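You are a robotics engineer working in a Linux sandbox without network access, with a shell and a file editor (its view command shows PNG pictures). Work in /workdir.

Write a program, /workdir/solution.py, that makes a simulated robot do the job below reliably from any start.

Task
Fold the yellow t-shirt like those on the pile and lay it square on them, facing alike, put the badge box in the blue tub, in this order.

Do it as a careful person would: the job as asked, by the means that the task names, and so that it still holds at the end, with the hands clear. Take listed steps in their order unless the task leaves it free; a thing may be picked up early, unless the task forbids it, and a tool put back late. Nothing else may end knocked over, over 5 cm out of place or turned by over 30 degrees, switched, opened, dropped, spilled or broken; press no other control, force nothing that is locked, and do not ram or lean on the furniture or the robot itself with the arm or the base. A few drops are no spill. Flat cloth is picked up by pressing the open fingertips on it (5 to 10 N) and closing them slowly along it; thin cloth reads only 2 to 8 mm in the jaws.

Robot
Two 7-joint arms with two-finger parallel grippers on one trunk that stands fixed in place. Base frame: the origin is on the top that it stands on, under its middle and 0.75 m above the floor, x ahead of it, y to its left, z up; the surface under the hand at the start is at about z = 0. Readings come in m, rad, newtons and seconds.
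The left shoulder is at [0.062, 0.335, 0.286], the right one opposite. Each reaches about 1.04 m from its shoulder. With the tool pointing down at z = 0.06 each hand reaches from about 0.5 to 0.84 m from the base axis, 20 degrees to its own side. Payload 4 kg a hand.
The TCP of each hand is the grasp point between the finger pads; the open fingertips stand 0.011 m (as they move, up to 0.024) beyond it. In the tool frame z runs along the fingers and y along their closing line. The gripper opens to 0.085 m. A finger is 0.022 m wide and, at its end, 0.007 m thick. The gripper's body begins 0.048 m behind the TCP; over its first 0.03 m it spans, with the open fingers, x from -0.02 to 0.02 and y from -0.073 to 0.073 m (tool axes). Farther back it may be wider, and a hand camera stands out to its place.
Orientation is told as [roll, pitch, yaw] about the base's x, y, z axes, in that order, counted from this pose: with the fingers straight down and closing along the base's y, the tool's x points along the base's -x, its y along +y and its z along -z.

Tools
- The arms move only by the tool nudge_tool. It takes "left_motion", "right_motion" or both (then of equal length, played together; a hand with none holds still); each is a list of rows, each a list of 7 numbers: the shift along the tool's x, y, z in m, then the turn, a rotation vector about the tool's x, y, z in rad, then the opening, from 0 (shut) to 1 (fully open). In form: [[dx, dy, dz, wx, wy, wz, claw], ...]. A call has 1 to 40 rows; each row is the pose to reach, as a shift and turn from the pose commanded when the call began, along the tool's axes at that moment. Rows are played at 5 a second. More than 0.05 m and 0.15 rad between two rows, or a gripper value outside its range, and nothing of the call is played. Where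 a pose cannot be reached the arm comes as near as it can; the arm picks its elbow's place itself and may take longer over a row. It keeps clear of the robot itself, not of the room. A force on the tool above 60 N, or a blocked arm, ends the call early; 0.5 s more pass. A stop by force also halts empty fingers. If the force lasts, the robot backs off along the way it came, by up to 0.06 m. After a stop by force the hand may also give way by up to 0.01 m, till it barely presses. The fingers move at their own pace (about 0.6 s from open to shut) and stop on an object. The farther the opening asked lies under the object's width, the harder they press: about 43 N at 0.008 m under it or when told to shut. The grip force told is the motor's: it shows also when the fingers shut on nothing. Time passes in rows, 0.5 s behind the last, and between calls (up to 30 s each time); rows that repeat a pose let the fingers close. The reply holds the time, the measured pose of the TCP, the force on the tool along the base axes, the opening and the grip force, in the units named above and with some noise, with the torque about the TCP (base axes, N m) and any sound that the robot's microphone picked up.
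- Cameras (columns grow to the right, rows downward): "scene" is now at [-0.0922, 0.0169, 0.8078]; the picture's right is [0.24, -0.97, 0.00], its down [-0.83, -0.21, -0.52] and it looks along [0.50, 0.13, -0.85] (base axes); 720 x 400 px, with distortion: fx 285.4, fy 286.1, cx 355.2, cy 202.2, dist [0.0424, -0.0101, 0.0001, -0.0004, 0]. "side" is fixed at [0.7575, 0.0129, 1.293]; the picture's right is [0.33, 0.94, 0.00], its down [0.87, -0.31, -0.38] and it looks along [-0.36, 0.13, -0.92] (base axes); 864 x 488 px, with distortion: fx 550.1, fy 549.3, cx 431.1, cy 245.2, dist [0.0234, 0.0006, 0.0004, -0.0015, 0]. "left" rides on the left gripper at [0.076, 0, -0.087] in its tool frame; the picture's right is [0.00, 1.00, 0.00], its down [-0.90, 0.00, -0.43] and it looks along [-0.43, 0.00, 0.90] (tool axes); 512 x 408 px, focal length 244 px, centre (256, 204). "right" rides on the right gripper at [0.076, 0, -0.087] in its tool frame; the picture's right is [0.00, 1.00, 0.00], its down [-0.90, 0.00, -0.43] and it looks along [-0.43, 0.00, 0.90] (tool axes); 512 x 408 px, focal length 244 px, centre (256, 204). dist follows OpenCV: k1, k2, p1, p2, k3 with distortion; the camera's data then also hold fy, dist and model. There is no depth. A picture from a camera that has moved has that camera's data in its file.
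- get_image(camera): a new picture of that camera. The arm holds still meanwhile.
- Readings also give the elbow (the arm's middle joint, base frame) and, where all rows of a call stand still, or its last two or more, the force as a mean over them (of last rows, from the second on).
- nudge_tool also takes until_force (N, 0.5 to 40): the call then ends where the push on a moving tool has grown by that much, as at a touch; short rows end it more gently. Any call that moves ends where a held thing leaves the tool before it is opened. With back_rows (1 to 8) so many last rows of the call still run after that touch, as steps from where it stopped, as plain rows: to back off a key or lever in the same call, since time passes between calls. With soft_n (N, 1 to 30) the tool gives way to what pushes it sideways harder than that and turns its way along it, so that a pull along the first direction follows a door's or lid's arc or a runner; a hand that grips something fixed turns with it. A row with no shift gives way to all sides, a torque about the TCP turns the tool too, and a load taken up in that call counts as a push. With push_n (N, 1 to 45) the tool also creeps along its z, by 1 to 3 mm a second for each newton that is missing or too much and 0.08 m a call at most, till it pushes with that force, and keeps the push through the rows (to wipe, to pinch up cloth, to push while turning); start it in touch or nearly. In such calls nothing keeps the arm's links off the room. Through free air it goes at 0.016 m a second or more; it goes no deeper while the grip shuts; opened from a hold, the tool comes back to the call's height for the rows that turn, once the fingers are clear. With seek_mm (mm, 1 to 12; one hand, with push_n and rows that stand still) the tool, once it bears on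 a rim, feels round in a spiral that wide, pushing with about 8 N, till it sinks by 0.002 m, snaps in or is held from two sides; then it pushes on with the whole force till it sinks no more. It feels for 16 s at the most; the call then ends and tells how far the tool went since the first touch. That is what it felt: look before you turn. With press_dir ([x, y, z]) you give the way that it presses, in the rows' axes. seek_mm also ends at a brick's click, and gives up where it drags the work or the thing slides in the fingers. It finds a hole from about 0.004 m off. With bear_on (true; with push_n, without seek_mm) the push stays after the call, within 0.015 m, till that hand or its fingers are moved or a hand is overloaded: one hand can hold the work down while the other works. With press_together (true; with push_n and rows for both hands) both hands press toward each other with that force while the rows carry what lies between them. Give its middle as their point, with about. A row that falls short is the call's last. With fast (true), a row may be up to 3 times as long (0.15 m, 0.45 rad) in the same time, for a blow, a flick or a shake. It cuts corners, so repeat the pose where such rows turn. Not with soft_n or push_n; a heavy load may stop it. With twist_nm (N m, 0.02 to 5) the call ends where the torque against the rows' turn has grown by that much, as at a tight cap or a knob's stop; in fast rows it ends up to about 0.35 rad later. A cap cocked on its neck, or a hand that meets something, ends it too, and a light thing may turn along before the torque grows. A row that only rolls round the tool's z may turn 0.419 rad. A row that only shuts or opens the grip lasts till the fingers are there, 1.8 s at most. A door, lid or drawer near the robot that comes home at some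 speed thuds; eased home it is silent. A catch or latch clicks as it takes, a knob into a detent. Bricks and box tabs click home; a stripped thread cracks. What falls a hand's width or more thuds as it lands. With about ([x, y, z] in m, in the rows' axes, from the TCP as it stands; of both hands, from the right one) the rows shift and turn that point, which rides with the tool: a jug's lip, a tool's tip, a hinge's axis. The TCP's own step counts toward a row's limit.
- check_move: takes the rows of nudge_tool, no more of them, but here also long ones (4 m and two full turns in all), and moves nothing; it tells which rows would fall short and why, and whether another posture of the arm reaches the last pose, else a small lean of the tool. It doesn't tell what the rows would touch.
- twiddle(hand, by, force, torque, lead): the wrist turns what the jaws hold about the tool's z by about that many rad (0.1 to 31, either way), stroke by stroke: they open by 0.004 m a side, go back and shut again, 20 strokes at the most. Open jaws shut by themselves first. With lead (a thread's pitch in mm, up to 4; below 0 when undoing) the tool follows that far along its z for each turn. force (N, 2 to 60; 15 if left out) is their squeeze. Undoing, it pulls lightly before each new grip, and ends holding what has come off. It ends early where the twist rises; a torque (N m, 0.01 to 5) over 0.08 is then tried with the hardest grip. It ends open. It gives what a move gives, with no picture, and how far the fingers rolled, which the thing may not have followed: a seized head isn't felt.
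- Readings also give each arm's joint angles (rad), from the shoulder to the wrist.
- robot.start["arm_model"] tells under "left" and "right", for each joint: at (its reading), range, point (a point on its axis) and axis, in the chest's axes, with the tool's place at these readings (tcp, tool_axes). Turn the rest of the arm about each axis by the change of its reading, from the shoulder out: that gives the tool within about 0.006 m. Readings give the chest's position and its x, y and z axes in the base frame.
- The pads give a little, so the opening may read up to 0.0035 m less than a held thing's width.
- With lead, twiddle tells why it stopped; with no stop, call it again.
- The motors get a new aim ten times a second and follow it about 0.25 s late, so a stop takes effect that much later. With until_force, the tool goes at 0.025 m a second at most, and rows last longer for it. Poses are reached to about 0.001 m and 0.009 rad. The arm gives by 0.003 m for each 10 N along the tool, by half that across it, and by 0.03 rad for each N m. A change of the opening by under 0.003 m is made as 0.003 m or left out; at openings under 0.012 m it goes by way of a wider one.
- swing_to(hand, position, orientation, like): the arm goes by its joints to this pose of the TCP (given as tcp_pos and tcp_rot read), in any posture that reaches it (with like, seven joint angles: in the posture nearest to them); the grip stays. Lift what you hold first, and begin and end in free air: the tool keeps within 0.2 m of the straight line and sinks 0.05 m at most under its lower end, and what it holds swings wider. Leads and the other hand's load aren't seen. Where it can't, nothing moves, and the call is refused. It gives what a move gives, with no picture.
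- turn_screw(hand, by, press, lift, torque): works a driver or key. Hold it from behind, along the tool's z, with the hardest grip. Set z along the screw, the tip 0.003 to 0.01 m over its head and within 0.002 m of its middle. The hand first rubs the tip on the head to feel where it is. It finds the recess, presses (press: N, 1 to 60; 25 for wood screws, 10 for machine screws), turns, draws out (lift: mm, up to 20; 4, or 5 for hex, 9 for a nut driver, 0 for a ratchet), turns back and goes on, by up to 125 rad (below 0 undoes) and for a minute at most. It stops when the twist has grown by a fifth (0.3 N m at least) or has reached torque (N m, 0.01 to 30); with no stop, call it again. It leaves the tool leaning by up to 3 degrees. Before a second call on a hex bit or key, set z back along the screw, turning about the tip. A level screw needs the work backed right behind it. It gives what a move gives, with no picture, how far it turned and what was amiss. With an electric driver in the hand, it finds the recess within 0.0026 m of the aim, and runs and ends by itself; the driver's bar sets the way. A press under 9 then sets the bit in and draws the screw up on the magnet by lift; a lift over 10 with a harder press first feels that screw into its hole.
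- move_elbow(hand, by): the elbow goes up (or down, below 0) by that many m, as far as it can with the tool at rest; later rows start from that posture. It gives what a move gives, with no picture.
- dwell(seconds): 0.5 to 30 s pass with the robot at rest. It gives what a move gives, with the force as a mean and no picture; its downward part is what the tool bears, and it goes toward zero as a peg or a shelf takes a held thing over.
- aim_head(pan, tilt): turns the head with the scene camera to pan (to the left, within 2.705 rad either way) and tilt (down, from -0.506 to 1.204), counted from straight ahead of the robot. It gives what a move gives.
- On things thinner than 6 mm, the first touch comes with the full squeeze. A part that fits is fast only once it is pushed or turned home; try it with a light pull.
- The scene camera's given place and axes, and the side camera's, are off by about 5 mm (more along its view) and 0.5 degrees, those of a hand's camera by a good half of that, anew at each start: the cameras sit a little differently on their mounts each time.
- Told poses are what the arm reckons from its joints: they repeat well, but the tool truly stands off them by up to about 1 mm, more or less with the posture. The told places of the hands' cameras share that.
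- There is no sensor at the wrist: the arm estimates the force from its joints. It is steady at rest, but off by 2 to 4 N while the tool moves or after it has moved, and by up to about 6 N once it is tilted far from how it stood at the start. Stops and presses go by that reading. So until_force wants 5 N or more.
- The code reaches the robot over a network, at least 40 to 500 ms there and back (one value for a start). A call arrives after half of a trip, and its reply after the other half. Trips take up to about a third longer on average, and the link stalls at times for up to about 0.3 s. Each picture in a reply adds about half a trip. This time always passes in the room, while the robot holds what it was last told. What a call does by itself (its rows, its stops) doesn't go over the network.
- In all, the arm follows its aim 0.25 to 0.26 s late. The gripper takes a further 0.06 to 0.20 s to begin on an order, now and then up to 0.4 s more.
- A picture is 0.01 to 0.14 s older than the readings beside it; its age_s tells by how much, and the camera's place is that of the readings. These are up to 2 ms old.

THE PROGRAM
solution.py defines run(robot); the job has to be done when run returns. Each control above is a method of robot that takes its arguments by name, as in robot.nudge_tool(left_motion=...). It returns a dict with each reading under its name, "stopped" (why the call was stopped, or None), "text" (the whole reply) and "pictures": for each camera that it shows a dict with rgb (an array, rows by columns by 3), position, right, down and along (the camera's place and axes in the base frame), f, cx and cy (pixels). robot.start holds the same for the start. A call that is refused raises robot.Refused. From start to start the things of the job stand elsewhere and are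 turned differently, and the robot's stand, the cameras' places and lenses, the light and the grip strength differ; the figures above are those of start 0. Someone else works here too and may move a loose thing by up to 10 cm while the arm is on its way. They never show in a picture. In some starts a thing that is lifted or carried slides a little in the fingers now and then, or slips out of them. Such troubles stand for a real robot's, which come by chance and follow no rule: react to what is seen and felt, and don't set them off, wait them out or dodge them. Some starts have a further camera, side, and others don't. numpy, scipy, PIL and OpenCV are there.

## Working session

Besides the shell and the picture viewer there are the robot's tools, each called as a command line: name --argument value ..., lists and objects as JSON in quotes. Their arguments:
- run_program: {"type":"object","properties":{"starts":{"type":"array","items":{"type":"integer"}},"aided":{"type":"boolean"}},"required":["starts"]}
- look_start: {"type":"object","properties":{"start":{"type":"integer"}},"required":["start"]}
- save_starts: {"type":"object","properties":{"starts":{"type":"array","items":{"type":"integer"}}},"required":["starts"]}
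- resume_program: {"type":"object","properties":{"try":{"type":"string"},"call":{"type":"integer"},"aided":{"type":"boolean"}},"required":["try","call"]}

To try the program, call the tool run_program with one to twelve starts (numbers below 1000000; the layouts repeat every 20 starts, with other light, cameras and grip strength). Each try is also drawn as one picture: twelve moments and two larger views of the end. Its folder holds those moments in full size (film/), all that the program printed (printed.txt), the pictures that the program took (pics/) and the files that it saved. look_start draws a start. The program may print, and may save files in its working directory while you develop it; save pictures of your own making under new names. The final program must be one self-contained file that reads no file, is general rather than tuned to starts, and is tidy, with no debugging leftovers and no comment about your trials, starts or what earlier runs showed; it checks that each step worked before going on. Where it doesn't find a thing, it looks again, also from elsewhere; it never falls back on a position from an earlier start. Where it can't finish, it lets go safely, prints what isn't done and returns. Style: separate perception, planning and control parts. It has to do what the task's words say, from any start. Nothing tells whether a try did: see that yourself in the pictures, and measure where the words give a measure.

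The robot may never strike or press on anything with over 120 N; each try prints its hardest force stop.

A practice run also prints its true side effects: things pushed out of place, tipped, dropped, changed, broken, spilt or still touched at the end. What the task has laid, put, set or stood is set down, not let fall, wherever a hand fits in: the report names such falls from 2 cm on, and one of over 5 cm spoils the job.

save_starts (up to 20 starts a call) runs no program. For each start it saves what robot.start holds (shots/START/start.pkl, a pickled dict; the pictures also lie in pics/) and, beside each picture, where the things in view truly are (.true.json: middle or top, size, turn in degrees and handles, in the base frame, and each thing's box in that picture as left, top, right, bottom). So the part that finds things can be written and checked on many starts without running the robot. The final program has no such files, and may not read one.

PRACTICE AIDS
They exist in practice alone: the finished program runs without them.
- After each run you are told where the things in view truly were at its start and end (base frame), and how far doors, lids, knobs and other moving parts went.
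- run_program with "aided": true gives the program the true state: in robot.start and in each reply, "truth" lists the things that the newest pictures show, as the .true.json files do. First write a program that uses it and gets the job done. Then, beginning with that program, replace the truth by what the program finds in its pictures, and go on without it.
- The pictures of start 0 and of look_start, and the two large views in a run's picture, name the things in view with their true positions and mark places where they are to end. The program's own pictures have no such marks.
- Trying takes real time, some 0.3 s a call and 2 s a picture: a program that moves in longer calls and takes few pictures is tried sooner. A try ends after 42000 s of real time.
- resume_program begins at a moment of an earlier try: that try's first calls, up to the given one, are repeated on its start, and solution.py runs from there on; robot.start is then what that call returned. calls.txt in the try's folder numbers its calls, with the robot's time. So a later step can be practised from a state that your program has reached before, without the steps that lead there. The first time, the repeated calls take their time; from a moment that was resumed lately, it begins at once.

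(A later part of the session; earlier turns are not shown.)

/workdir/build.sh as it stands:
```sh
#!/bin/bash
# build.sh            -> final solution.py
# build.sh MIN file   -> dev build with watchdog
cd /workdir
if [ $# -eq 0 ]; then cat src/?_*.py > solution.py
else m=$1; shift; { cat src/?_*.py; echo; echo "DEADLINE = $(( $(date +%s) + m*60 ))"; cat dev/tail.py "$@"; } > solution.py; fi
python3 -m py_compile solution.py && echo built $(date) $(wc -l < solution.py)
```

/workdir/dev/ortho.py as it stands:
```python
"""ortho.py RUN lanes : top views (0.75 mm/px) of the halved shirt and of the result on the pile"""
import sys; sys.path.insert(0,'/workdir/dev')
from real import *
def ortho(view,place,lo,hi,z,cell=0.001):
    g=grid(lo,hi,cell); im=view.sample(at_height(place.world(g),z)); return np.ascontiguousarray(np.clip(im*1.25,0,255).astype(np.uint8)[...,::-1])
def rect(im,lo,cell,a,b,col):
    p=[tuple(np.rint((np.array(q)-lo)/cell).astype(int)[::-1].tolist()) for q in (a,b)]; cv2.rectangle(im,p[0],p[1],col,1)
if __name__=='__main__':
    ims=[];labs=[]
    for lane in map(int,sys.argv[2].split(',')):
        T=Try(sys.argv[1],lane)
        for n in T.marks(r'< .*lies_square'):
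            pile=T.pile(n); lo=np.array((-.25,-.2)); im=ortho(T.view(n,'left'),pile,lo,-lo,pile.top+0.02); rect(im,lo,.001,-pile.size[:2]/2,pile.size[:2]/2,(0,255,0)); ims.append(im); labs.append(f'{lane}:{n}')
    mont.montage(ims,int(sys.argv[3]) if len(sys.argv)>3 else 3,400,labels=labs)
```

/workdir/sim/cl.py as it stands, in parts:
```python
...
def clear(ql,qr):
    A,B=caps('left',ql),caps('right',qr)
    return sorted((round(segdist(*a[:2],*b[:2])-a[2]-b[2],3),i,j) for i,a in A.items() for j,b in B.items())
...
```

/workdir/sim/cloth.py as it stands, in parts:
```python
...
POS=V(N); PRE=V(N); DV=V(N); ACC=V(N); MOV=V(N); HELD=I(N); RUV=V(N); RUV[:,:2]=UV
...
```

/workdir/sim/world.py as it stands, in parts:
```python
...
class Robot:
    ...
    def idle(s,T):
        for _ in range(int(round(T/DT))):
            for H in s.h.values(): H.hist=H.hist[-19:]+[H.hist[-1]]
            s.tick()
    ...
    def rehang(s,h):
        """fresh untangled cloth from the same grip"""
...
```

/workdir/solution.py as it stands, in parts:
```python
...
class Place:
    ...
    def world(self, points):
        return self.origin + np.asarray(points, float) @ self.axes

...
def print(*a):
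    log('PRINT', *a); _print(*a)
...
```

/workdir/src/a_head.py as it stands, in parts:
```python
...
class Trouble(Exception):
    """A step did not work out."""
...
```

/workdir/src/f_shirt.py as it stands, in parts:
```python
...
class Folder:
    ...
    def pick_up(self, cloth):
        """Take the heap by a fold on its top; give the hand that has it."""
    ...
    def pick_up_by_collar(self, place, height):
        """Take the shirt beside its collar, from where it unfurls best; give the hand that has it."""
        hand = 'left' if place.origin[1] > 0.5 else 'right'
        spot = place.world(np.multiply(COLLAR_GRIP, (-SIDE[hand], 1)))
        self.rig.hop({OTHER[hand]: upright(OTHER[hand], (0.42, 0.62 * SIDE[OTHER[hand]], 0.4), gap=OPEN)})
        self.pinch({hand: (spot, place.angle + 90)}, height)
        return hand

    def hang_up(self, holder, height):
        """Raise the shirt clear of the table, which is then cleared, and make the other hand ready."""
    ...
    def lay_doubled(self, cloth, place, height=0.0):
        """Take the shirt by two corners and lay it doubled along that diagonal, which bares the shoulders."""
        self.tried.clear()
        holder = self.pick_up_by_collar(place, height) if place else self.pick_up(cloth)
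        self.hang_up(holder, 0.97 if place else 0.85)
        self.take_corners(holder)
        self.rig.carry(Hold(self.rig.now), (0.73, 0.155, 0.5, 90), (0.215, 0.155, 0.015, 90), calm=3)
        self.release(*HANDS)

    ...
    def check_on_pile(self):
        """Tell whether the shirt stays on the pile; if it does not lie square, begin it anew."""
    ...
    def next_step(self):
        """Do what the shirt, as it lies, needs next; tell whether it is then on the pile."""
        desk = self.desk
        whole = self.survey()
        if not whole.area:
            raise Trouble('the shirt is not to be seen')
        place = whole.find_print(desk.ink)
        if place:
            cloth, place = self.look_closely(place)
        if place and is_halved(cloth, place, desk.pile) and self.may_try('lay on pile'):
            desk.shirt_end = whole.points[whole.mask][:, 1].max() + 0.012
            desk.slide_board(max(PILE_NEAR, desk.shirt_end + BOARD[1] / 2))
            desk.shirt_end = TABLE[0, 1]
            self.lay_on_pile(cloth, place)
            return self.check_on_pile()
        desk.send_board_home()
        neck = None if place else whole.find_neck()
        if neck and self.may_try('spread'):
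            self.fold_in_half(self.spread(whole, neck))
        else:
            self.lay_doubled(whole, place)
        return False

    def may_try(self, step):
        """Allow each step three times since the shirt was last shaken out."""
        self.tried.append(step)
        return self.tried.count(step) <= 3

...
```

```bash
cd /workdir/sim && grep -v '^   ' o/000_start12/log.txt | cut -c1-200 | grep -v STATE | sed -n 20,150p
```

```text
> [27] t=46.9 next_step
  find_print 1.0000 None area 0.031
  find_neck 0.0076 None area 0.031
> [31] lay_doubled
> [31] pick_up
< [34] t=55.6 pick_up right
> [34] hang_up
< [35] t=60.2 hang_up None
> [35] take_corners
> [35] take_tip
> [35] find_tip
< [37] t=60.2 hanging_tip [ 0.585 -0.054  0.383]
< [39] t=60.2 hanging_tip [ 0.589 -0.071  0.386]
< [39] t=60.2 find_tip [ 0.587 -0.062  0.385]
> [41] find_tip
< [43] t=66.1 hanging_tip [ 0.605 -0.077  0.395]
< [45] t=66.1 hanging_tip [ 0.604 -0.075  0.396]
< [45] t=66.1 find_tip [ 0.604 -0.076  0.395]
< [46] t=69.9 take_tip None
> [46] hand_over
< [48] t=76.5 hand_over None
> [48] take_tip
> [48] find_tip
< [52] t=78.0 hanging_tip [0.654 0.064 0.258]
< [54] t=78.0 hanging_tip [0.643 0.07  0.258]
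< [54] t=78.0 find_tip [0.648 0.067 0.258]
< [55] t=81.8 take_tip None
< [56] t=85.8 take_corners None
< [58] t=91.3 lay_doubled None
> [58] t=91.3 next_step
  find_print 1.0000 None area 0.158
  find_neck 0.0066 None area 0.158
> [62] lay_doubled
> [62] pick_up
> [64] pinch
< [66] t=100.7 pinch None
< [68] t=100.7 pick_up right
> [68] hang_up
< [69] t=105.8 hang_up None
> [69] take_corners
> [69] take_tip
> [69] find_tip
< [73] t=107.8 hanging_tip [ 0.551 -0.082  0.328]
< [75] t=107.8 hanging_tip [ 0.545 -0.086  0.331]
< [75] t=107.8 find_tip [ 0.548 -0.084  0.329]
< [76] t=111.6 take_tip None
> [76] hand_over
< [78] t=118.7 hand_over None
> [78] take_tip
> [78] find_tip
< [80] t=118.7 hanging_tip [0.615 0.09  0.25 ]
< [82] t=118.7 hanging_tip [0.621 0.094 0.251]
< [82] t=118.7 find_tip [0.618 0.092 0.251]
< [83] t=122.9 take_tip None
< [84] t=126.9 take_corners None
< [86] t=132.4 lay_doubled None
> [86] t=132.4 next_step
  find_print 1.0000 None area 0.230
  find_neck 0.0012 P([ 0.527 -0.015] 52) area 0.230
> [90] spread
< [90] t=134.4 shoulder_spots ([0.562 0.198],[ 0.336 -0.108])
> [90] pinch
< [92] t=140.0 pinch None
< [96] t=145.6 shows_print False
< [98] t=151.9 spread 0.000
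> [98] fold_in_half
< [102] t=155.1 find_hem None
< [102] t=155.1 fold_in_half TROUBLE the hem does not lie flat
PRINT Trying again: the hem does not lie flat.
PUT DOWN
> [104] t=157.3 next_step
  find_print 0.2890 P([0.019 0.037] -87) area 0.232
> [108] look_closely
  find_print 0.2826 P([0.018 0.038] -87) area 0.160
< [110] t=160.8 look_closely (,P([0.018 0.038] -87))
< [110] t=160.8 fold_misfits [0.1 0.1]
< [110] t=160.8 is_halved False
> [110] lay_doubled
> [110] pick_up_by_collar
> [111] pinch
< [113] t=166.2 pinch TROUBLE the shirt is not in the fingers
< [113] t=166.2 pick_up_by_collar TROUBLE the shirt is not in the fingers
< [113] t=166.2 lay_doubled TROUBLE the shirt is not in the fingers
PRINT Trying again: the shirt is not in the fingers.
PUT DOWN
> [115] t=168.2 next_step
  find_print 0.3060 P([0.019 0.037] -87) area 0.232
> [119] look_closely
  find_print 0.3026 P([0.018 0.038] -87) area 0.160
< [121] t=173.3 look_closely (,P([0.018 0.038] -87))
< [121] t=173.3 fold_misfits [0.1 0.1]
< [121] t=173.3 is_halved False
> [121] lay_doubled
> [121] pick_up_by_collar
> [122] pinch
< [124] t=178.7 pinch TROUBLE the shirt is not in the fingers
< [124] t=178.7 pick_up_by_collar TROUBLE the shirt is not in the fingers
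< [124] t=178.7 lay_doubled TROUBLE the shirt is not in the fingers
PRINT Trying again: the shirt is not in the fingers.
PUT DOWN
> [126] t=180.6 next_step
  find_print 0.3114 P([0.019 0.037] -87) area 0.232
> [130] look_closely
  find_print 0.3086 P([0.018 0.038] -87) area 0.160
< [132] t=185.8 look_closely (,P([0.018 0.038] -87))
< [132] t=185.8 fold_misfits [0.1 0.1]
< [132] t=185.8 is_halved False
> [132] lay_doubled
> [132] pick_up_by_collar
> [133] pinch
< [135] t=191.1 pinch TROUBLE the shirt is not in the fingers
< [135] t=191.1 pick_up_by_collar TROUBLE the shirt is not in the fingers
< [135] t=191.1 lay_doubled TROUBLE the shirt is not in the fingers
PRINT Trying again: the shirt is not in the fingers.
PUT DOWN
> [137] t=193.1 next_step
  find_print 0.3149 P([0.019 0.037] -87) area 0.232
> [141] look_closely
  find_print 0.3087 P([0.018 0.038] -87) area 0.160
< [143] t=198.3 look_closely (,P([0.018 0.038] -87))
< [143] t=198.3 fold_misfits [0.1 0.1]
< [143] t=198.3 is_halved False
> [143] lay_doubled
> [143] pick_up_by_collar
> [144] pinch
< [146] t=203.6 pinch TROUBLE the shirt is not in the fingers
< [146] t=203.6 pick_up_by_collar TROUBLE the shirt is not in the fingers
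< [146] t=203.6 lay_doubled TROUBLE the shirt is not in the fingers
PRINT Trying again: the shirt is not in the fingers.
PUT DOWN
> [148] t=205.6 next_step
```

```bash
cd /workdir && python3 - <<'EOF'
p='src/f_shirt.py'; s=open(p).read()
s=s.replace('''        self.tried.clear()
        holder = self.pick_up_by_collar(place, height) if place else self.pick_up(cloth)
        self.hang_up(holder, 0.97 if place else 0.85)
''','''        holder = self.pick_up_by_collar(place, height) if place else self.pick_up(cloth)
        self.hang_up(holder, 0.97 if place else 0.85)
        self.tried.clear()
''')
s=s.replace('''        if not whole.area:
            raise Trouble('the shirt is not to be seen')
''','''        if self.lays and whole.area < 0.015:
            return self.check_on_pile()
        if not whole.area:
            raise Trouble('the shirt is not to be seen')
''')
s=s.replace('''            self.lay_doubled(whole, place)
        return False
''','''            self.lay_doubled(whole, place if self.may_try('take by the collar') else None)
        return False
''')
open(p,'w').write(s)
EOF
cd sim; head -40 z6.py; echo ------; head -30 z5.py; echo -----; cat lab2.py | head -60; ls heaps
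```

```text
from z5 import *
def one(n,par):
    R,rig,desk,f=setup(n,**{**dict(lb=.017,comp=.03),**par}); learn(R,rig,desk); halved(R,fold=.395); slide(R,desk,.36)
    G.HEM_GRIP=-.02; ims=[]; c=(*desk.pile.origin,.06); car=rig.carry
    def carry(h,*s,**k):
        car(h,*s,**k); t=rig.tip('right')
        print(n,par,'neck',R.point(0,.03)[:3]-t,'tips',R.point(.37,.172)[:3]-t,R.point(-.37,.172)[:3]-t,'hem',R.point(.225,.675)[:3]-t,R.point(-.225,.675)[:3]-t)
        if s[-1][2]>.3: ims.append(look(R,(-.55,-.28,.45),(c[0],.28,.38),.8,str(par)))
    rig.carry=carry
    cloth,pl=f.look_closely(Place(.48,-.19,0)); f.lay_on_pile(cloth,pl)
    return ims+[top(R,c[:2],.6,final(R))]
print('real hanging neck',np.array([0.214, 0.287, 0.454])-[0.297,0.276,0.584],'tips',np.array([[0.328, 0.284, 0.097], [0.343, 0.271, 0.394],[0.575, 0.21, 0.269], [0.623, 0.306, 0.09]])-[0.297,0.276,0.584])
print('real laid neck',np.array([0.209, 0.363, 0.047])-[0.296,0.242,0.05],'tips',np.array([[0.33, 0.278, 0.046], [0.338, 0.424, 0.051],[0.59, 0.381, 0.017], [0.606, 0.339, 0.002]])-[0.296,0.242,0.05])
par(one,[(0,dict(lb=lb,comp=c)) for lb in(.014,.02) for c in(.03,.2,1.)],4,400)
------
from lab2 import *
def halved(R,o=(.48,-.19),ang=0,fold=.365,skew=0):
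    r=.008; u,v=-C.UV[:,0],C.UV[:,1]; s=v-(fold-r)-skew*u; a=np.clip(s/r,0,np.pi)
    V=np.where(s>0,fold-r+skew*u+r*np.sin(a)-np.maximum(s-np.pi*r,0),v); z=r*(1+np.cos(a))
    C.POS[:,:2]=Place(*o,ang).world(np.c_[u,V]); C.POS[:,2]=.002+z; C.DV[:]=0; R.quiet=0; R.idle(1.5)
def one(n,par,zz=None,fold=.365,ang=0,skew=0,views=3):
    R,rig,desk,f=setup(n,**{**dict(lb=.017,comp=.03),**par}); learn(R,rig,desk); halved(R,fold=fold,ang=ang,skew=skew); slide(R,desk,.35)
    if zz: G.zigzag=zz
    ims=[]; c=(*desk.pile.origin,.06)
    car=rig.carry
    def carry(h,*s,**k):
        car(h,*s,**k)
        if s[-1][2]>.3 and views>3: ims.append(look(R,(-.7,-.3,.1),(c[0],c[1],.33),.9))
    rig.carry=carry
    try:
        cloth,pl=f.look_closely(Place(.48,-.19,0)); f.lay_on_pile(cloth,pl); R.idle(.6); t=final(R)
    except Exception as e: t=repr(e)[:20]+final(R)
    print(n,par,t,R.warnings[:3])
    return ims+[top(R,c[:2],.55,f'{n} {t}'),look(R,(-.6,-.25,.3),c,.5,str(par)),look(R,(.6,.25,.3),c,.5)][:views]
if __name__=="__main__":
    par(one,[(0,dict(lb=.014),None,.365,0,0,4),(1,dict(lb=.014,mu=1.,mut=1.),None,.365,0,0,4),(2,dict(lb=.017,mu=.5),None,.365,0,0,4),(3,dict(lb=.012,mu=.4,comp=.05),None,.365,0,0,4)],4,480)
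-----
import go as G
from go import *
def setup(n=0,quiet=True,**par):
    R=Robot(n,verbose=not quiet,**par); G.R=R; R.fresh=True; R.th['basket'].c[1]=-.375
    for k in('tray','box'): R.th[k].c[:2]=.66,.57
    rig=Rig(R); desk=Desk(rig); f=Folder(rig,desk); T=R.th['pile']; b=R.th['basket']
    desk.pile=Block(T.c[0],T.c[1],np.degrees(T.yaw)-90,(.363,.287,.045)); desk.basket=Block(b.c[0],b.c[1],0,BASKET)
    C.POS[:,1]-=.27; C.POS[:,2]+=.0
    for h in HANDS: rig.swing(h,upright(h,(.42,.3*SIDE[h],.3),0.,OPEN))
    rig.aim_head((0.55,0.085,0.07)); return R,rig,desk,f
def flat(R,xc,y0,up,rev=False):
    C.POS[:,0]=xc+(-1 if up!=rev else 1)*C.UV[:,0]; C.POS[:,1]=y0+(.675-C.UV[:,1] if rev else C.UV[:,1]); C.POS[:,2]=.001; C.DV[:]=0; R.quiet=0
def txt(im,t): im=im[...,::-1].copy(); cv2.putText(im,t,(4,16),0,.55,(0,255,0),2); return im
def top(R,c=(.42,.15),span=.95,t=''): return txt(RD.render(RD.lookat(np.array([c[0]-.001,c[1],3.]),(*c,0),480*3/span,(480,400)),(480,400),R.parts(False)[:-14]),t)
def look(R,o,c,span=.6,t='',arms=False):
    o=np.array(c)+np.array(o,float); return txt(RD.render(RD.lookat(o,c,480*np.linalg.norm(o-c)/span,(480,400)),(480,400),R.parts(arms)),t)
def flatness():
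    best=None
    for m in(1,-1):
        U=C.UV*[m,1]; k=abs(C.UV[:,0])<.2; A=U[k]-U[k].mean(0); B=C.POS[k,:2]-C.POS[k,:2].mean(0); a=np.arctan2((A[:,0]*B[:,1]-A[:,1]*B[:,0]).sum(),(A*B).sum()); e=np.linalg.norm(A@Rz(a)[:2,:2].T-B,axis=1)
        if best is None or e.mean()<best[0]: best=(e.mean(),e.max(),np.degrees(a))
    return f'e{best[0]*1000:.0f}/{best[1]*1000:.0f} a{wrap(best[2],180):.0f}'
def par(fn,args,cols,w=330):
    for k in range(2):
        if os.fork()==0:
            out=[]
            for a in args[k::2]:
                try: out.append(fn(*a))
                except BaseException: print(a,traceback.format_exc()[-500:]); out.append([np.zeros((400,480,3),np.uint8)])
            pickle.dump(out,open(f'/tmp/par{k}.pkl','wb')); sys.stdout.flush(); os._exit(0)
    os.wait(); os.wait(); Q=[pickle.load(open(f'/tmp/par{k}.pkl','rb')) for k in range(2)]
    ims=[im for i in range(len(args)) for im in Q[i%2][i//2]]; mont.montage(ims,cols,w,labels=['']*len(ims))
G.QUIET[0]=True
def resume(name,**par):
    R,rig,desk,f=setup(); R.load(name+'.pkl'); C.params(**{**R.par,**par}); rig.now=pickle.load(open(name+'.st','rb')); rig.state=R.start; return R,rig,desk,f
def slide(R,desk,y):
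    d=y-R.th['pile'].c[1]
    for k in('pile','board'): R.th[k].c[1]+=d
    desk.pile.origin[1]=y; R.by=R.th['board'].c[1]
def final(R):
    T=R.th['pile']; L=T.local(C.POS[:,:3]); a=np.c_[-L[:,1],L[:,0]]; n=T.local(R.point(0,.03))
    return f'x{a[:,0].min()*1e3+181:.0f},{a[:,0].max()*1e3-181:.0f} y{a[:,1].min()*1e3+143:.0f},{a[:,1].max()*1e3-143:.0f} n{n[0]*1e3:.0f} h{C.POS[:,2].max()*1e3-45:.0f}'
def doubled(R,o=(.49,-.06),ang=49,up=False,hem_top=True,x0=.215):
    P=Place(*o,ang).world(C.UV*[-1 if up else 1,1]); x0-=.02; d=x0-P[:,0]; r=.009
    a=np.clip(d/r,0,np.pi); x=np.where(d>0,x0-r*np.sin(a)+np.maximum(d-np.pi*r,0),P[:,0]); z=r*(1-np.cos(a))
    C.POS[:,0]=x; C.POS[:,1]=P[:,1]; C.POS[:,2]=.002+(z if hem_top else 2*r-z); C.DV[:]=0; R.quiet=0; R.idle(1.)
def learn(R,rig,desk):
    rig.hop({'left':viewpoint('left',desk.pile.origin,.4,90.)}); desk.ink=read_print(rig.look('left'),desk.pile); desk.homes['pile']=desk.pile.origin.copy()
0.npy
1.npy
12.npy
2.npy
3.npy
4.npy
5.npy
```

```bash
cd /workdir && cat > sim/devtest2.py <<'EOF'
"""run the dev build in the stand-in, with the shirt put into the halved state before each fold step that needs it"""
import os,sys,shutil
os.environ['OMP_NUM_THREADS']=os.environ['OPENBLAS_NUM_THREADS']='1'
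from world import *
cv2.setNumThreads(1)
n=int(sys.argv[1]); out=f'/workdir/sim/o/000_start{n}'; shutil.rmtree(out,ignore_errors=True); os.makedirs(out); os.chdir(out)
R=Robot(n,out=out,**{'lb':.016,'comp':.03,**eval('dict('+','.join(sys.argv[2:])+')')})
g={'__name__':'sol'}; exec(compile(open('/workdir/solution.py').read(),'solution.py','exec'),g)
def halved(o=(.48,-.19),ang=0,fold=.365,skew=0):
    r=.008; u,v=-C.UV[:,0],C.UV[:,1]; s=v-(fold-r)-skew*u; a=np.clip(s/r,0,np.pi)
    V=np.where(s>0,fold-r+skew*u+r*np.sin(a)-np.maximum(s-np.pi*r,0),v); z=r*(1+np.cos(a))
    C.POS[:,:2]=g['Place'](*o,ang).world(np.c_[u,V]); C.POS[:,2]=.002+z; C.DV[:]=0; R.quiet=0; R.idle(1.5)
F=g['Folder']; _ft=F.take_tip
def _take_tip(self,holder):
    R.rehang(holder); R.idle(.4); return _ft(self,holder)
F.take_tip=_take_tip
_ld=F.lay_doubled
def ld(self,*a): _ld(self,*a); halved()
F.lay_doubled=ld
_fo=F.fold
def fo(self): halved(); _fo(self)
F.fold=fo
_sq=g['_sq']; g['_sq']=lambda *a:(_sq(*a),True)[1]
g['run'](R); print({k:(np.round(T.c-T.c0,3).tolist()) for k,T in R.th.items()},'sim',round(R.t),'awake',round(R.awake),R.warnings[:10])
EOF
./build.sh 60 dev/b1.py && cd sim && (for n in 12 17; do timeout 560 python3 devtest2.py $n > a$n.txt 2>&1 & done; wait; tail -5 a12.txt a17.txt; grep -v '^    \|^   \[' o/000_start12/log.txt | cut -c1-220 | grep -v STATE | tail -130)
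```

```text
built Fri Jan 1 11:36:27 UTC 2027 1579
< [19] t=32.0 find_pile B([0.381 0.73 ] 1 [0.372 0.293 0.045])
< [20] t=32.0 survey None
> [20] slide_basket
> [20] find_basket
< [22] t=33.6 find_basket B([ 0.414 -0.105] -4 [0.31 0.24 0.06])
> [25] find_basket
< [27] t=46.9 find_basket B([ 0.414 -0.369] -4 [0.31 0.24 0.06])
< [27] t=46.9 slide_basket None
> [27] t=46.9 next_step
  find_print 0.0143 P([ 0.487 -0.193] -0) area 0.178
> [31] look_closely
  find_print 0.0072 P([ 0.486 -0.193] -0) area 0.177
< [33] t=55.0 look_closely (,P([ 0.486 -0.193] -0))
< [33] t=55.0 fold_misfits [-0.013 -0.009]
< [33] t=55.0 is_halved True
> [33] slide_board
> [33] find_pile
< [35] t=56.7 find_pile B([0.381 0.73 ] 1 [0.371 0.293 0.045])
> [38] find_pile
< [40] t=70.5 find_pile B([0.381 0.348] 1 [0.371 0.291 0.045])
< [40] t=70.5 slide_board None
> [40] lay_on_pile
< [40] t=70.5 fold_misfits [-0.013 -0.009]
> [40] pinch
< [42] t=75.4 pinch None
   stance [0.434 0.266 0.583 0.725 0.   ] 0.243
   stance [0.426 0.235 0.067 0.725 1.   ] 0.243
< [50] t=89.8 lay_on_pile None
> [50] check_on_pile
  find_print 0.0385 P([0.203 0.352] -88) area 0.108
  SQUARE [52] offset [-0.009  0.007] angle 0.8 min [-0.003 -0.004  0.001] max [0.005 0.013 0.006] creased 1.5 True None
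> [57] PAT
  find_print 0.0401 P([0.204 0.353] -89) area 0.108
  PATTED [64] offset [-0.009  0.008] angle 0.3 min [-0.003 -0.004 -0.001] max [0.007 0.013 0.007] creased 1.0 True None
< [68] t=113.2 lies_square False
PRINT Trying again: the shirt does not lie square.
> [68] lay_doubled
> [68] pick_up_by_collar
> [69] pinch
< [71] t=119.7 pinch None
< [73] t=119.7 pick_up_by_collar right
> [73] hang_up
> [74] slide_board
> [74] find_pile
< [76] t=127.3 find_pile B([0.381 0.348] 1 [0.372 0.292 0.045])
> [79] find_pile
< [81] t=144.2 find_pile B([0.381 0.724] 1 [0.371 0.293 0.045])
< [81] t=144.2 slide_board None
< [82] t=147.2 hang_up None
> [82] take_corners
> [82] take_tip
> [82] find_tip
< [86] t=149.1 hanging_tip [ 0.597 -0.091  0.304]
< [88] t=149.1 hanging_tip [ 0.593 -0.093  0.304]
< [88] t=149.1 find_tip [ 0.595 -0.092  0.304]
< [89] t=152.9 take_tip None
> [89] hand_over
< [91] t=159.9 hand_over None
> [91] take_tip
> [91] find_tip
< [93] t=159.9 hanging_tip [0.635 0.074 0.295]
< [95] t=159.9 hanging_tip [0.627 0.078 0.295]
< [95] t=159.9 find_tip [0.631 0.076 0.295]
< [96] t=164.0 take_tip None
> [96] hand_over
< [98] t=171.0 hand_over None
> [98] take_tip
> [98] find_tip
< [100] t=171.0 hanging_tip [ 0.604 -0.104  0.268]
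< [102] t=171.0 hanging_tip [ 0.597 -0.103  0.267]
< [102] t=171.0 find_tip [ 0.601 -0.103  0.268]
< [103] t=175.1 take_tip None
< [104] t=179.1 take_corners None
   stance [ 0.215  0.155  0.015 90.   ] 0.704
< [106] t=184.7 lay_doubled None
< [106] t=184.7 check_on_pile False
> [106] t=184.7 next_step
  find_print 0.0139 P([ 0.487 -0.193] -1) area 0.178
> [110] look_closely
  find_print 0.0080 P([ 0.486 -0.193] -0) area 0.177
< [112] t=191.9 look_closely (,P([ 0.486 -0.193] -0))
< [112] t=191.9 fold_misfits [-0.011 -0.008]
< [112] t=191.9 is_halved True
> [112] slide_board
> [112] find_pile
< [114] t=193.7 find_pile B([0.381 0.724] 1 [0.371 0.293 0.045])
> [117] find_pile
< [119] t=207.4 find_pile B([0.381 0.348] 1 [0.371 0.292 0.045])
< [119] t=207.4 slide_board None
> [119] lay_on_pile
< [119] t=207.4 fold_misfits [-0.011 -0.009]
> [119] pinch
< [121] t=212.4 pinch None
   stance [0.433 0.266 0.583 0.735 0.   ] 0.242
   stance [0.426 0.234 0.067 0.735 1.   ] 0.242
< [129] t=226.7 lay_on_pile None
> [129] check_on_pile
  find_print 0.1548 P([0.201 0.374] -91) area 0.106
  SQUARE [131] offset [-0.021  0.006] angle -2.1 min [-0.011 -0.015  0.002] max [0.009 0.016 0.012] creased 0.0 True None
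> [136] PAT
  find_print 0.1410 P([0.201 0.376] -92) area 0.105
  PATTED [143] offset [-0.023  0.005] angle -2.3 min [-0.01  -0.015  0.004] max [0.008 0.02  0.012] creased 0.0 True None
< [147] t=250.1 lies_square True
< [147] t=250.1 check_on_pile True
> [148] slide_board
> [148] find_pile
< [150] t=253.7 find_pile B([0.388 0.344] -1 [0.375 0.321 0.067])
> [153] find_pile
< [155] t=270.6 find_pile B([0.387 0.721] -1 [0.373 0.322 0.067])
< [155] t=270.6 slide_board None
> [155] slide_basket
> [155] find_basket
< [157] t=271.8 find_basket B([ 0.414 -0.372] -4 [0.31 0.24 0.06])
> [160] find_basket
< [162] t=285.1 find_basket B([ 0.414 -0.114] -4 [0.31 0.24 0.06])
< [162] t=285.1 slide_basket None
> [162] put_box_in_tub
> [162] find_tub
< [164] t=287.3 find_tub B([0.648 0.701] 90 [0.15  0.11  0.035])
> [164] find_box
< [166] t=288.9 find_box B([0.67  0.472] -58 [0.075 0.05  0.03 ])
> [166] find_box
< [168] t=290.1 find_box B([0.67  0.472] -58 [0.075 0.05  0.03 ])
> [175] find_tub
< [177] t=308.7 find_tub B([0.648 0.701] 89 [0.15  0.11  0.035])
> [177] find_box
< [179] t=309.9 find_box B([0.649 0.703] -89 [0.075 0.05  0.03 ])
< [179] t=309.9 put_box_in_tub None
PRINT The badge box is in the tub, and the shirt is on the pile.
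END 312.1 Fri Jan  1 11:38:19 2027tail: option used in invalid context -- 5
```

```bash
cd /workdir && mkdir -p old/v11 && cp src/* old/v11/ && ./build.sh 250 dev/b1.py
```

```text
built Fri Jan 1 11:38:30 UTC 2027 1579
```

run_program --starts '[17,18,19,2,3]' --aided true

```text
start 17: the program ran to its end; ended at 384 s after 201 calls; force stops 0; side effects: none; picture: runs/013_start17/film.png
truly, at the start (base frame, m): yellow t-shirt middle [0.402, -0.142, 0.05], its own corners (two of the hem, then the upper outer ends) [[0.361, -0.239, 0.006], [0.378, -0.208, 0.006], [0.442, -0.238, 0.035], [0.428, -0.237, 0.008]], the middle of its top edge [0.423, -0.082, 0.083], 12% lying open; badge box middle [0.643, 0.468, 0.019], turned -149.0 degrees; fair tub top [0.656, 0.7, 0.004], turned 94.0 degrees; shirt basket middle [0.408, -0.138, 0.03], turned 90.0 degrees; helper tray middle [0.643, 0.468, 0.005], turned -153.0 degrees
truly, at the end (base frame, m): yellow t-shirt middle [0.417, 0.73, 0.058], its own corners (two of the hem, then the upper outer ends) [[0.305, 0.696, 0.052], [0.305, 0.732, 0.051], [0.355, 0.661, 0.046], [0.363, 0.795, 0.054]], the middle of its top edge [0.23, 0.751, 0.049], 26% lying open; badge box middle [0.658, 0.698, 0.019], turned -87.0 degrees; fair tub top [0.656, 0.7, 0.004], turned 94.0 degrees; shirt basket middle [0.407, -0.135, 0.03], turned 90.0 degrees
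Trying again: the shirt does not lie square.
Trying again: the shirt is not in the fingers.
The badge box is in the tub, and the shirt is on the pile.

start 18: the program ran to its end; ended at 526 s after 253 calls; force stops 0; side effects: none; picture: runs/013_start18/film.png
truly, at the start (base frame, m): yellow t-shirt middle [0.397, -0.118, 0.05], its own corners (two of the hem, then the upper outer ends) [[0.361, -0.217, 0.006], [0.377, -0.185, 0.006], [0.442, -0.213, 0.035], [0.428, -0.212, 0.008]], the middle of its top edge [0.417, -0.058, 0.083], 12% lying open; badge box middle [0.686, 0.524, 0.019], turned -171.0 degrees; fair tub top [0.667, 0.683, 0.004], turned 90.0 degrees; shirt basket middle [0.403, -0.114, 0.03], turned 93.0 degrees; folded yellow t-shirt middle [0.376, 0.739, 0.035], turned 93.0 degrees; folded yellow t-shirt middle [0.372, 0.733, 0.015], turned 90.0 degrees; yellow plug middle [0.147, 0.425, 0.012], turned -91.0 degrees; helper tray middle [0.686, 0.524, 0.005], turned -175.0 degrees; shirt board middle [0.378, 0.737, 0.003], turned 91.0 degrees; blue plug middle [0.113, 0.455, 0.011], turned -178.0 degrees; yellow lead middle [0.147, 0.635, 0.007]; blue tub middle [0.667, 0.683, 0.018], turned 90.0 degrees
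truly, at the end (base frame, m): yellow t-shirt middle [0.408, 0.735, 0.057], its own corners (two of the hem, then the upper outer ends) [[0.274, 0.668, 0.054], [0.301, 0.745, 0.051], [0.341, 0.688, 0.046], [0.347, 0.783, 0.054]], the middle of its top edge [0.214, 0.748, 0.047], 30% lying open; badge box middle [0.667, 0.677, 0.019], turned -90.0 degrees; fair tub top [0.667, 0.683, 0.004], turned 90.0 degrees; shirt basket middle [0.398, -0.114, 0.03], turned 90.0 degrees
Trying again: the shirt does not lie square.
Trying again: the robot refused a move (it found no way there; nothing moved).
The badge box is in the tub, and the shirt is on the pile.

start 19: the program ran to its end; ended at 649 s after 334 calls; force stops 0; side effects: none; picture: runs/013_start19/film.png
truly, at the start (base frame, m): yellow t-shirt middle [0.406, -0.122, 0.05], its own corners (two of the hem, then the upper outer ends) [[0.36, -0.217, 0.006], [0.379, -0.187, 0.006], [0.441, -0.221, 0.035], [0.428, -0.219, 0.008]], the middle of its top edge [0.431, -0.064, 0.083], 12% lying open; badge box middle [0.602, 0.466, 0.019], turned 105.0 degrees; fair tub top [0.658, 0.69, 0.004], turned 85.0 degrees; shirt basket middle [0.412, -0.119, 0.03], turned 87.0 degrees; helper tray middle [0.602, 0.466, 0.005], turned 101.0 degrees; folded yellow t-shirt middle [0.376, 0.732, 0.035], turned 91.0 degrees; folded yellow t-shirt middle [0.37, 0.728, 0.015], turned 89.0 degrees; blue tub middle [0.658, 0.69, 0.018], turned 85.0 degrees; shirt board middle [0.377, 0.73, 0.003], turned 90.0 degrees
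truly, at the end (base frame, m): yellow t-shirt middle [0.422, 0.716, 0.059], its own corners (two of the hem, then the upper outer ends) [[0.32, 0.682, 0.054], [0.291, 0.766, 0.049], [0.356, 0.665, 0.052], [0.372, 0.747, 0.064]], the middle of its top edge [0.243, 0.73, 0.047], 27% lying open; badge box middle [0.656, 0.691, 0.019], turned -95.0 degrees; fair tub top [0.658, 0.69, 0.004], turned 85.0 degrees; shirt basket middle [0.415, -0.12, 0.03], turned 90.0 degrees; helper tray middle [0.605, 0.473, 0.005], turned 105.0 degrees
Trying again: the shirt does not lie square.
The badge box is in the tub, and the shirt is on the pile.

start 2: the program ran to its end; ended at 544 s after 253 calls; force stops 0; side effects: none; picture: runs/013_start2/film.png
truly, at the start (base frame, m): yellow t-shirt middle [0.404, -0.115, 0.05], its own corners (two of the hem, then the upper outer ends) [[0.373, -0.215, 0.006], [0.387, -0.183, 0.006], [0.453, -0.207, 0.035], [0.44, -0.207, 0.008]], the middle of its top edge [0.421, -0.054, 0.083], 12% lying open; badge box middle [0.677, 0.514, 0.019], turned -174.0 degrees; fair tub top [0.647, 0.695, 0.004], turned 93.0 degrees; shirt basket middle [0.41, -0.111, 0.03], turned 96.0 degrees; helper tray middle [0.677, 0.514, 0.005], turned -178.0 degrees; folded yellow t-shirt middle [0.376, 0.732, 0.035], turned 91.0 degrees; folded yellow t-shirt middle [0.37, 0.728, 0.015], turned 89.0 degrees; yellow plug middle [0.147, 0.425, 0.012], turned -91.0 degrees; shirt board middle [0.377, 0.73, 0.003], turned 90.0 degrees
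truly, at the end (base frame, m): yellow t-shirt middle [0.416, 0.724, 0.058], its own corners (two of the hem, then the upper outer ends) [[0.322, 0.695, 0.054], [0.293, 0.757, 0.05], [0.338, 0.652, 0.046], [0.37, 0.774, 0.06]], the middle of its top edge [0.223, 0.733, 0.047], 29% lying open; badge box middle [0.646, 0.694, 0.019], turned -88.0 degrees; fair tub top [0.647, 0.695, 0.004], turned 93.0 degrees; shirt basket middle [0.407, -0.105, 0.03], turned 90.0 degrees
Trying again: the shirt does not lie square.
Trying again: the robot refused a move (it found no way there; nothing moved).
The badge box is in the tub, and the shirt is on the pile.

start 3: the program ran to its end; ended at 636 s after 278 calls; force stops 0; side effects: none; picture: runs/013_start3/film.png
truly, at the start (base frame, m): yellow t-shirt middle [0.399, -0.1, 0.05], its own corners (two of the hem, then the upper outer ends) [[0.365, -0.2, 0.006], [0.38, -0.168, 0.006], [0.446, -0.194, 0.035], [0.432, -0.193, 0.008]], the middle of its top edge [0.416, -0.04, 0.083], 12% lying open; badge box middle [0.626, 0.463, 0.019], turned 165.0 degrees; fair tub top [0.667, 0.68, 0.004], turned 92.0 degrees; shirt basket middle [0.404, -0.096, 0.03], turned 94.0 degrees; helper tray middle [0.626, 0.463, 0.005], turned 161.0 degrees; folded yellow t-shirt middle [0.376, 0.732, 0.035], turned 91.0 degrees; folded yellow t-shirt middle [0.37, 0.728, 0.015], turned 89.0 degrees
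truly, at the end (base frame, m): yellow t-shirt middle [0.414, 0.739, 0.059], its own corners (two of the hem, then the upper outer ends) [[0.296, 0.707, 0.05], [0.297, 0.743, 0.048], [0.357, 0.706, 0.046], [0.348, 0.796, 0.061]], the middle of its top edge [0.284, 0.763, 0.047], 26% lying open; badge box middle [0.671, 0.677, 0.019], turned -88.0 degrees; fair tub top [0.667, 0.68, 0.004], turned 92.0 degrees; helper tray middle [0.63, 0.47, 0.005], turned 168.0 degrees; shirt basket middle [0.404, -0.09, 0.03], turned 90.0 degrees
Trying again: the shirt does not lie square.
The badge box is in the tub, and the shirt is on the pile.
```

```bash
cd /workdir; for l in 17 18 19 2 3; do echo "=== $l"; grep -E 'SQUARE|PATTED|PRINT|TROUBLE|REFUSED|is_halved|fold_misfits|next_step|shows_print|find_hem|find_neck|LANE|END' runs/013_start$l/log.txt | grep -v STATE | cut -c1-420; done; python3 dev/ortho.py 013 17,18,19,2,3 4
```

```text
=== 17
LANE 17 Fri Jan  1 11:40:41 2027
> [39] t=70.7 next_step
  find_neck 0.0054 None area 0.036
> [69] t=131.2 next_step
  find_neck 0.0014 P([ 0.495 -0.073] 51) area 0.210
< [82] t=164.3 shows_print False
< [89] t=176.0 find_hem P([0.038 0.057] -90)
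> [99] t=201.2 next_step
< [107] t=218.2 fold_misfits [0.006 0.016]
< [107] t=218.2 is_halved True
< [114] t=234.3 fold_misfits [0.007 0.017]
  SQUARE [129] offset [-0.002  0.002] angle -2.0 min [-0.012 -0.013 -0.008] max [ 0.029 -0.003 -0.003] creased 10.7 False {'name': 'yellow t-shirt', 'centre': [0.413, 0.359, 0.058], 'corners': [[0.566, 0.476, 0.066], [0.228, 0.495, 0.046], [0.242, 0.247, 0.056], [0.58, 0.24, 0.071]], 'top_z': 0.102, 'own_corners': [[0.302, 0.323, 0.052], [0.301, 0.359, 0.05], [0.352, 0.288, 0.046], [0.359, 0.422, 0.054]], 'lies_open'
PRINT Trying again: the shirt does not lie square.
< [138] t=282.7 pinch TROUBLE the shirt is not in the fingers
< [138] t=282.7 pick_up_by_collar TROUBLE the shirt is not in the fingers
< [138] t=282.7 lay_doubled TROUBLE the shirt is not in the fingers
< [138] t=282.7 check_on_pile TROUBLE the shirt is not in the fingers
PRINT Trying again: the shirt is not in the fingers.
> [144] t=286.9 next_step
  SQUARE [150] offset [-0.004  0.003] angle -2.6 min [-0.01  -0.013 -0.007] max [ 0.031 -0.001 -0.002] creased 6.3 False {'name': 'yellow t-shirt', 'centre': [0.414, 0.359, 0.058], 'corners': [[0.568, 0.476, 0.066], [0.224, 0.491, 0.054], [0.242, 0.247, 0.057], [0.58, 0.24, 0.071]], 'top_z': 0.102, 'own_corners': [[0.302, 0.324, 0.052], [0.301, 0.36, 0.05], [0.352, 0.289, 0.046], [0.359, 0.423, 0.054]], 'lies_open': 
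PRINT The badge box is in the tub, and the shirt is on the pile.
END 384.4 Fri Jan  1 13:25:54 2027
=== 18
LANE 18 Fri Jan  1 11:40:40 2027
> [27] t=53.1 next_step
  find_neck 0.0052 None area 0.037
> [57] t=105.4 next_step
  find_neck 0.0014 P([ 0.539 -0.045] 53) area 0.228
< [68] t=127.6 shows_print False
< [75] t=138.5 find_hem P([0.038 0.082] -92)
> [85] t=165.5 next_step
< [93] t=182.9 fold_misfits [0.015 0.013]
< [93] t=182.9 is_halved True
< [100] t=201.8 fold_misfits [0.013 0.012]
  SQUARE [115] offset [-0.005  0.009] angle 3.9 min [ 0.004 -0.004 -0.008] max [ 0.032  0.001 -0.004] creased 17.1 False {'name': 'yellow t-shirt', 'centre': [0.414, 0.354, 0.059], 'corners': [[0.554, 0.476, 0.073], [0.212, 0.448, 0.047], [0.252, 0.211, 0.048], [0.578, 0.225, 0.065]], 'top_z': 0.094, 'own_corners': [[0.291, 0.283, 0.055], [0.312, 0.358, 0.058], [0.333, 0.307, 0.046], [0.357, 0.403, 0.063]], 'lies_ope
PRINT Trying again: the shirt does not lie square.
> [153] t=311.4 next_step
   REFUSED swing_to it found no way there; nothing moved
PRINT Trying again: the robot refused a move (it found no way there; nothing moved).
  find_neck 0.0013 P([ 0.573 -0.077] 48) area 0.258
< [166] t=349.9 shows_print False
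< [173] t=361.1 find_hem P([0.045 0.067] -91)
> [183] t=388.1 next_step
< [191] t=405.0 fold_misfits [0.012 0.01 ]
< [191] t=405.0 is_halved True
< [198] t=424.2 fold_misfits [0.014 0.011]
  SQUARE [213] offset [-0.005  0.008] angle -0.8 min [ 0.014 -0.007 -0.006] max [ 0.034 -0.001  0.004] creased 2.8 False {'name': 'yellow t-shirt', 'centre': [0.411, 0.358, 0.058], 'corners': [[0.58, 0.475, 0.075], [0.229, 0.508, 0.055], [0.243, 0.219, 0.046], [0.569, 0.22, 0.057]], 'top_z': 0.092, 'own_corners': [[0.276, 0.293, 0.055], [0.305, 0.369, 0.051], [0.344, 0.312, 0.046], [0.351, 0.408, 0.054]], 'lies_open'
PRINT The badge box is in the tub, and the shirt is on the pile.
END 526.1 Fri Jan  1 14:24:48 2027
=== 19
LANE 19 Fri Jan  1 11:40:40 2027
> [39] t=66.7 next_step
  find_neck 0.0055 None area 0.037
> [63] t=114.1 next_step
  find_neck 0.0015 P([ 0.505 -0.039] 54) area 0.211
< [76] t=144.1 shows_print False
< [83] t=155.2 find_hem P([0.04  0.066] -89)
> [93] t=179.8 next_step
< [101] t=196.8 fold_misfits [0.004 0.011]
< [101] t=196.8 is_halved True
< [108] t=212.7 fold_misfits [0.003 0.01 ]
  SQUARE [123] offset [0.002 0.004] angle -0.6 min [-0.011 -0.001 -0.008] max [0.025 0.005 0.002] creased 15.0 False {'name': 'yellow t-shirt', 'centre': [0.407, 0.349, 0.06], 'corners': [[0.559, 0.443, 0.087], [0.238, 0.5, 0.06], [0.242, 0.207, 0.046], [0.572, 0.219, 0.058]], 'top_z': 0.112, 'own_corners': [[0.296, 0.297, 0.056], [0.3, 0.378, 0.051], [0.345, 0.317, 0.046], [0.349, 0.398, 0.056]], 'lies_open': 0.28, 
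PRINT Trying again: the shirt does not lie square.
> [159] t=313.4 next_step
  find_neck 0.0067 None area 0.185
> [192] t=365.2 next_step
< [198] t=374.2 fold_misfits [0.004 0.1  ]
< [198] t=374.2 is_halved False
> [223] t=423.6 next_step
  find_neck 0.0018 P([ 0.441 -0.097] 46) area 0.201
< [236] t=453.7 shows_print False
< [243] t=464.6 find_hem P([0.006 0.198] -104)
> [253] t=492.3 next_step
< [261] t=512.5 fold_misfits [0.004 0.019]
< [261] t=512.5 is_halved True
< [268] t=528.1 fold_misfits [0.003 0.019]
  SQUARE [283] offset [0.004 0.012] angle 3.1 min [-0.008 -0.004 -0.007] max [ 0.03   0.013 -0.003] creased 19.3 False {'name': 'yellow t-shirt', 'centre': [0.42, 0.345, 0.06], 'corners': [[0.561, 0.46, 0.086], [0.264, 0.487, 0.054], [0.275, 0.205, 0.047], [0.593, 0.227, 0.051]], 'top_z': 0.096, 'own_corners': [[0.319, 0.31, 0.054], [0.289, 0.394, 0.049], [0.355, 0.294, 0.052], [0.37, 0.376, 0.064]], 'lies_open': 0.2
PRINT The badge box is in the tub, and the shirt is on the pile.
END 649.3 Fri Jan  1 14:59:53 2027
=== 2
LANE 2 Fri Jan  1 11:40:40 2027
> [27] t=55.3 next_step
  find_neck 0.0054 None area 0.037
> [61] t=111.6 next_step
  find_neck 0.0014 P([ 0.496 -0.068] 51) area 0.207
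< [72] t=130.8 shows_print False
< [79] t=143.4 find_hem P([0.044 0.053] -90)
> [89] t=171.6 next_step
< [97] t=189.7 fold_misfits [0.002 0.01 ]
< [97] t=189.7 is_halved True
< [104] t=208.7 fold_misfits [0.001 0.01 ]
  SQUARE [119] offset [0.004 0.003] angle 0.3 min [-0.012 -0.009 -0.004] max [ 0.026 -0.005 -0.002] creased 21.7 False {'name': 'yellow t-shirt', 'centre': [0.405, 0.355, 0.06], 'corners': [[0.564, 0.465, 0.072], [0.231, 0.473, 0.067], [0.248, 0.226, 0.046], [0.566, 0.234, 0.063]], 'top_z': 0.09, 'own_corners': [[0.3, 0.323, 0.062], [0.304, 0.35, 0.049], [0.351, 0.343, 0.046], [0.338, 0.412, 0.066]], 'lies_open': 0.2
PRINT Trying again: the shirt does not lie square.
> [155] t=324.5 next_step
   REFUSED swing_to it found no way there; nothing moved
PRINT Trying again: the robot refused a move (it found no way there; nothing moved).
  find_neck 0.0014 P([ 0.464 -0.104] 46) area 0.184
< [168] t=367.9 shows_print False
< [175] t=381.1 find_hem P([0.012 0.164] -104)
> [185] t=406.5 next_step
< [191] t=416.0 fold_misfits [0.003 0.007]
< [191] t=416.0 is_halved True
< [198] t=433.7 fold_misfits [0.001 0.005]
  SQUARE [213] offset [-0.011  0.005] angle 2.1 min [-0.011 -0.008 -0.007] max [ 0.016 -0.001 -0.003] creased 10.5 False {'name': 'yellow t-shirt', 'centre': [0.413, 0.346, 0.058], 'corners': [[0.531, 0.481, 0.064], [0.225, 0.489, 0.054], [0.255, 0.207, 0.053], [0.578, 0.219, 0.058]], 'top_z': 0.091, 'own_corners': [[0.319, 0.315, 0.054], [0.29, 0.378, 0.05], [0.336, 0.272, 0.046], [0.366, 0.395, 0.06]], 'lies_open':
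PRINT The badge box is in the tub, and the shirt is on the pile.
END 543.9 Fri Jan  1 14:34:17 2027
=== 3
LANE 3 Fri Jan  1 11:40:38 2027
> [39] t=83.4 next_step
  find_neck 0.0087 None area 0.037
> [73] t=156.3 next_step
  find_neck 0.0012 P([ 0.466 -0.092] 48) area 0.197
< [86] t=190.8 shows_print False
< [93] t=203.3 find_hem P([-0.     0.158] -103)
> [103] t=233.2 next_step
< [111] t=254.2 fold_misfits [0.013 0.003]
< [111] t=254.2 is_halved True
< [118] t=273.9 fold_misfits [0.014 0.003]
  SQUARE [133] offset [-0.007  0.   ] angle 0.9 min [-0.011 -0.016 -0.007] max [ 0.042 -0.005 -0.003] creased 19.3 False {'name': 'yellow t-shirt', 'centre': [0.427, 0.347, 0.062], 'corners': [[0.578, 0.435, 0.078], [0.234, 0.482, 0.053], [0.257, 0.214, 0.047], [0.572, 0.23, 0.069]], 'top_z': 0.108, 'own_corners': [[0.324, 0.322, 0.057], [0.381, 0.302, 0.057], [0.355, 0.276, 0.047], [0.348, 0.408, 0.063]], 'lies_open
PRINT Trying again: the shirt does not lie square.
> [169] t=398.9 next_step
  find_neck 0.0012 P([ 0.525 -0.065] 47) area 0.231
< [180] t=417.9 shows_print False
< [187] t=430.2 find_hem P([0.039 0.041] -88)
> [197] t=458.9 next_step
< [205] t=477.2 fold_misfits [0.01  0.014]
< [205] t=477.2 is_halved True
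< [212] t=495.3 fold_misfits [0.011 0.014]
  SQUARE [227] offset [0.002 0.003] angle -0.4 min [-0.005 -0.01  -0.007] max [ 0.028 -0.005 -0.005] creased 4.1 False {'name': 'yellow t-shirt', 'centre': [0.413, 0.367, 0.06], 'corners': [[0.575, 0.479, 0.079], [0.229, 0.489, 0.059], [0.247, 0.241, 0.056], [0.57, 0.24, 0.064]], 'top_z': 0.097, 'own_corners': [[0.295, 0.334, 0.05], [0.297, 0.372, 0.048], [0.356, 0.334, 0.046], [0.347, 0.425, 0.061]], 'lies_open': 0.
PRINT The badge box is in the tub, and the shirt is on the pile.
END 635.4 Fri Jan  1 14:54:13 2027
```

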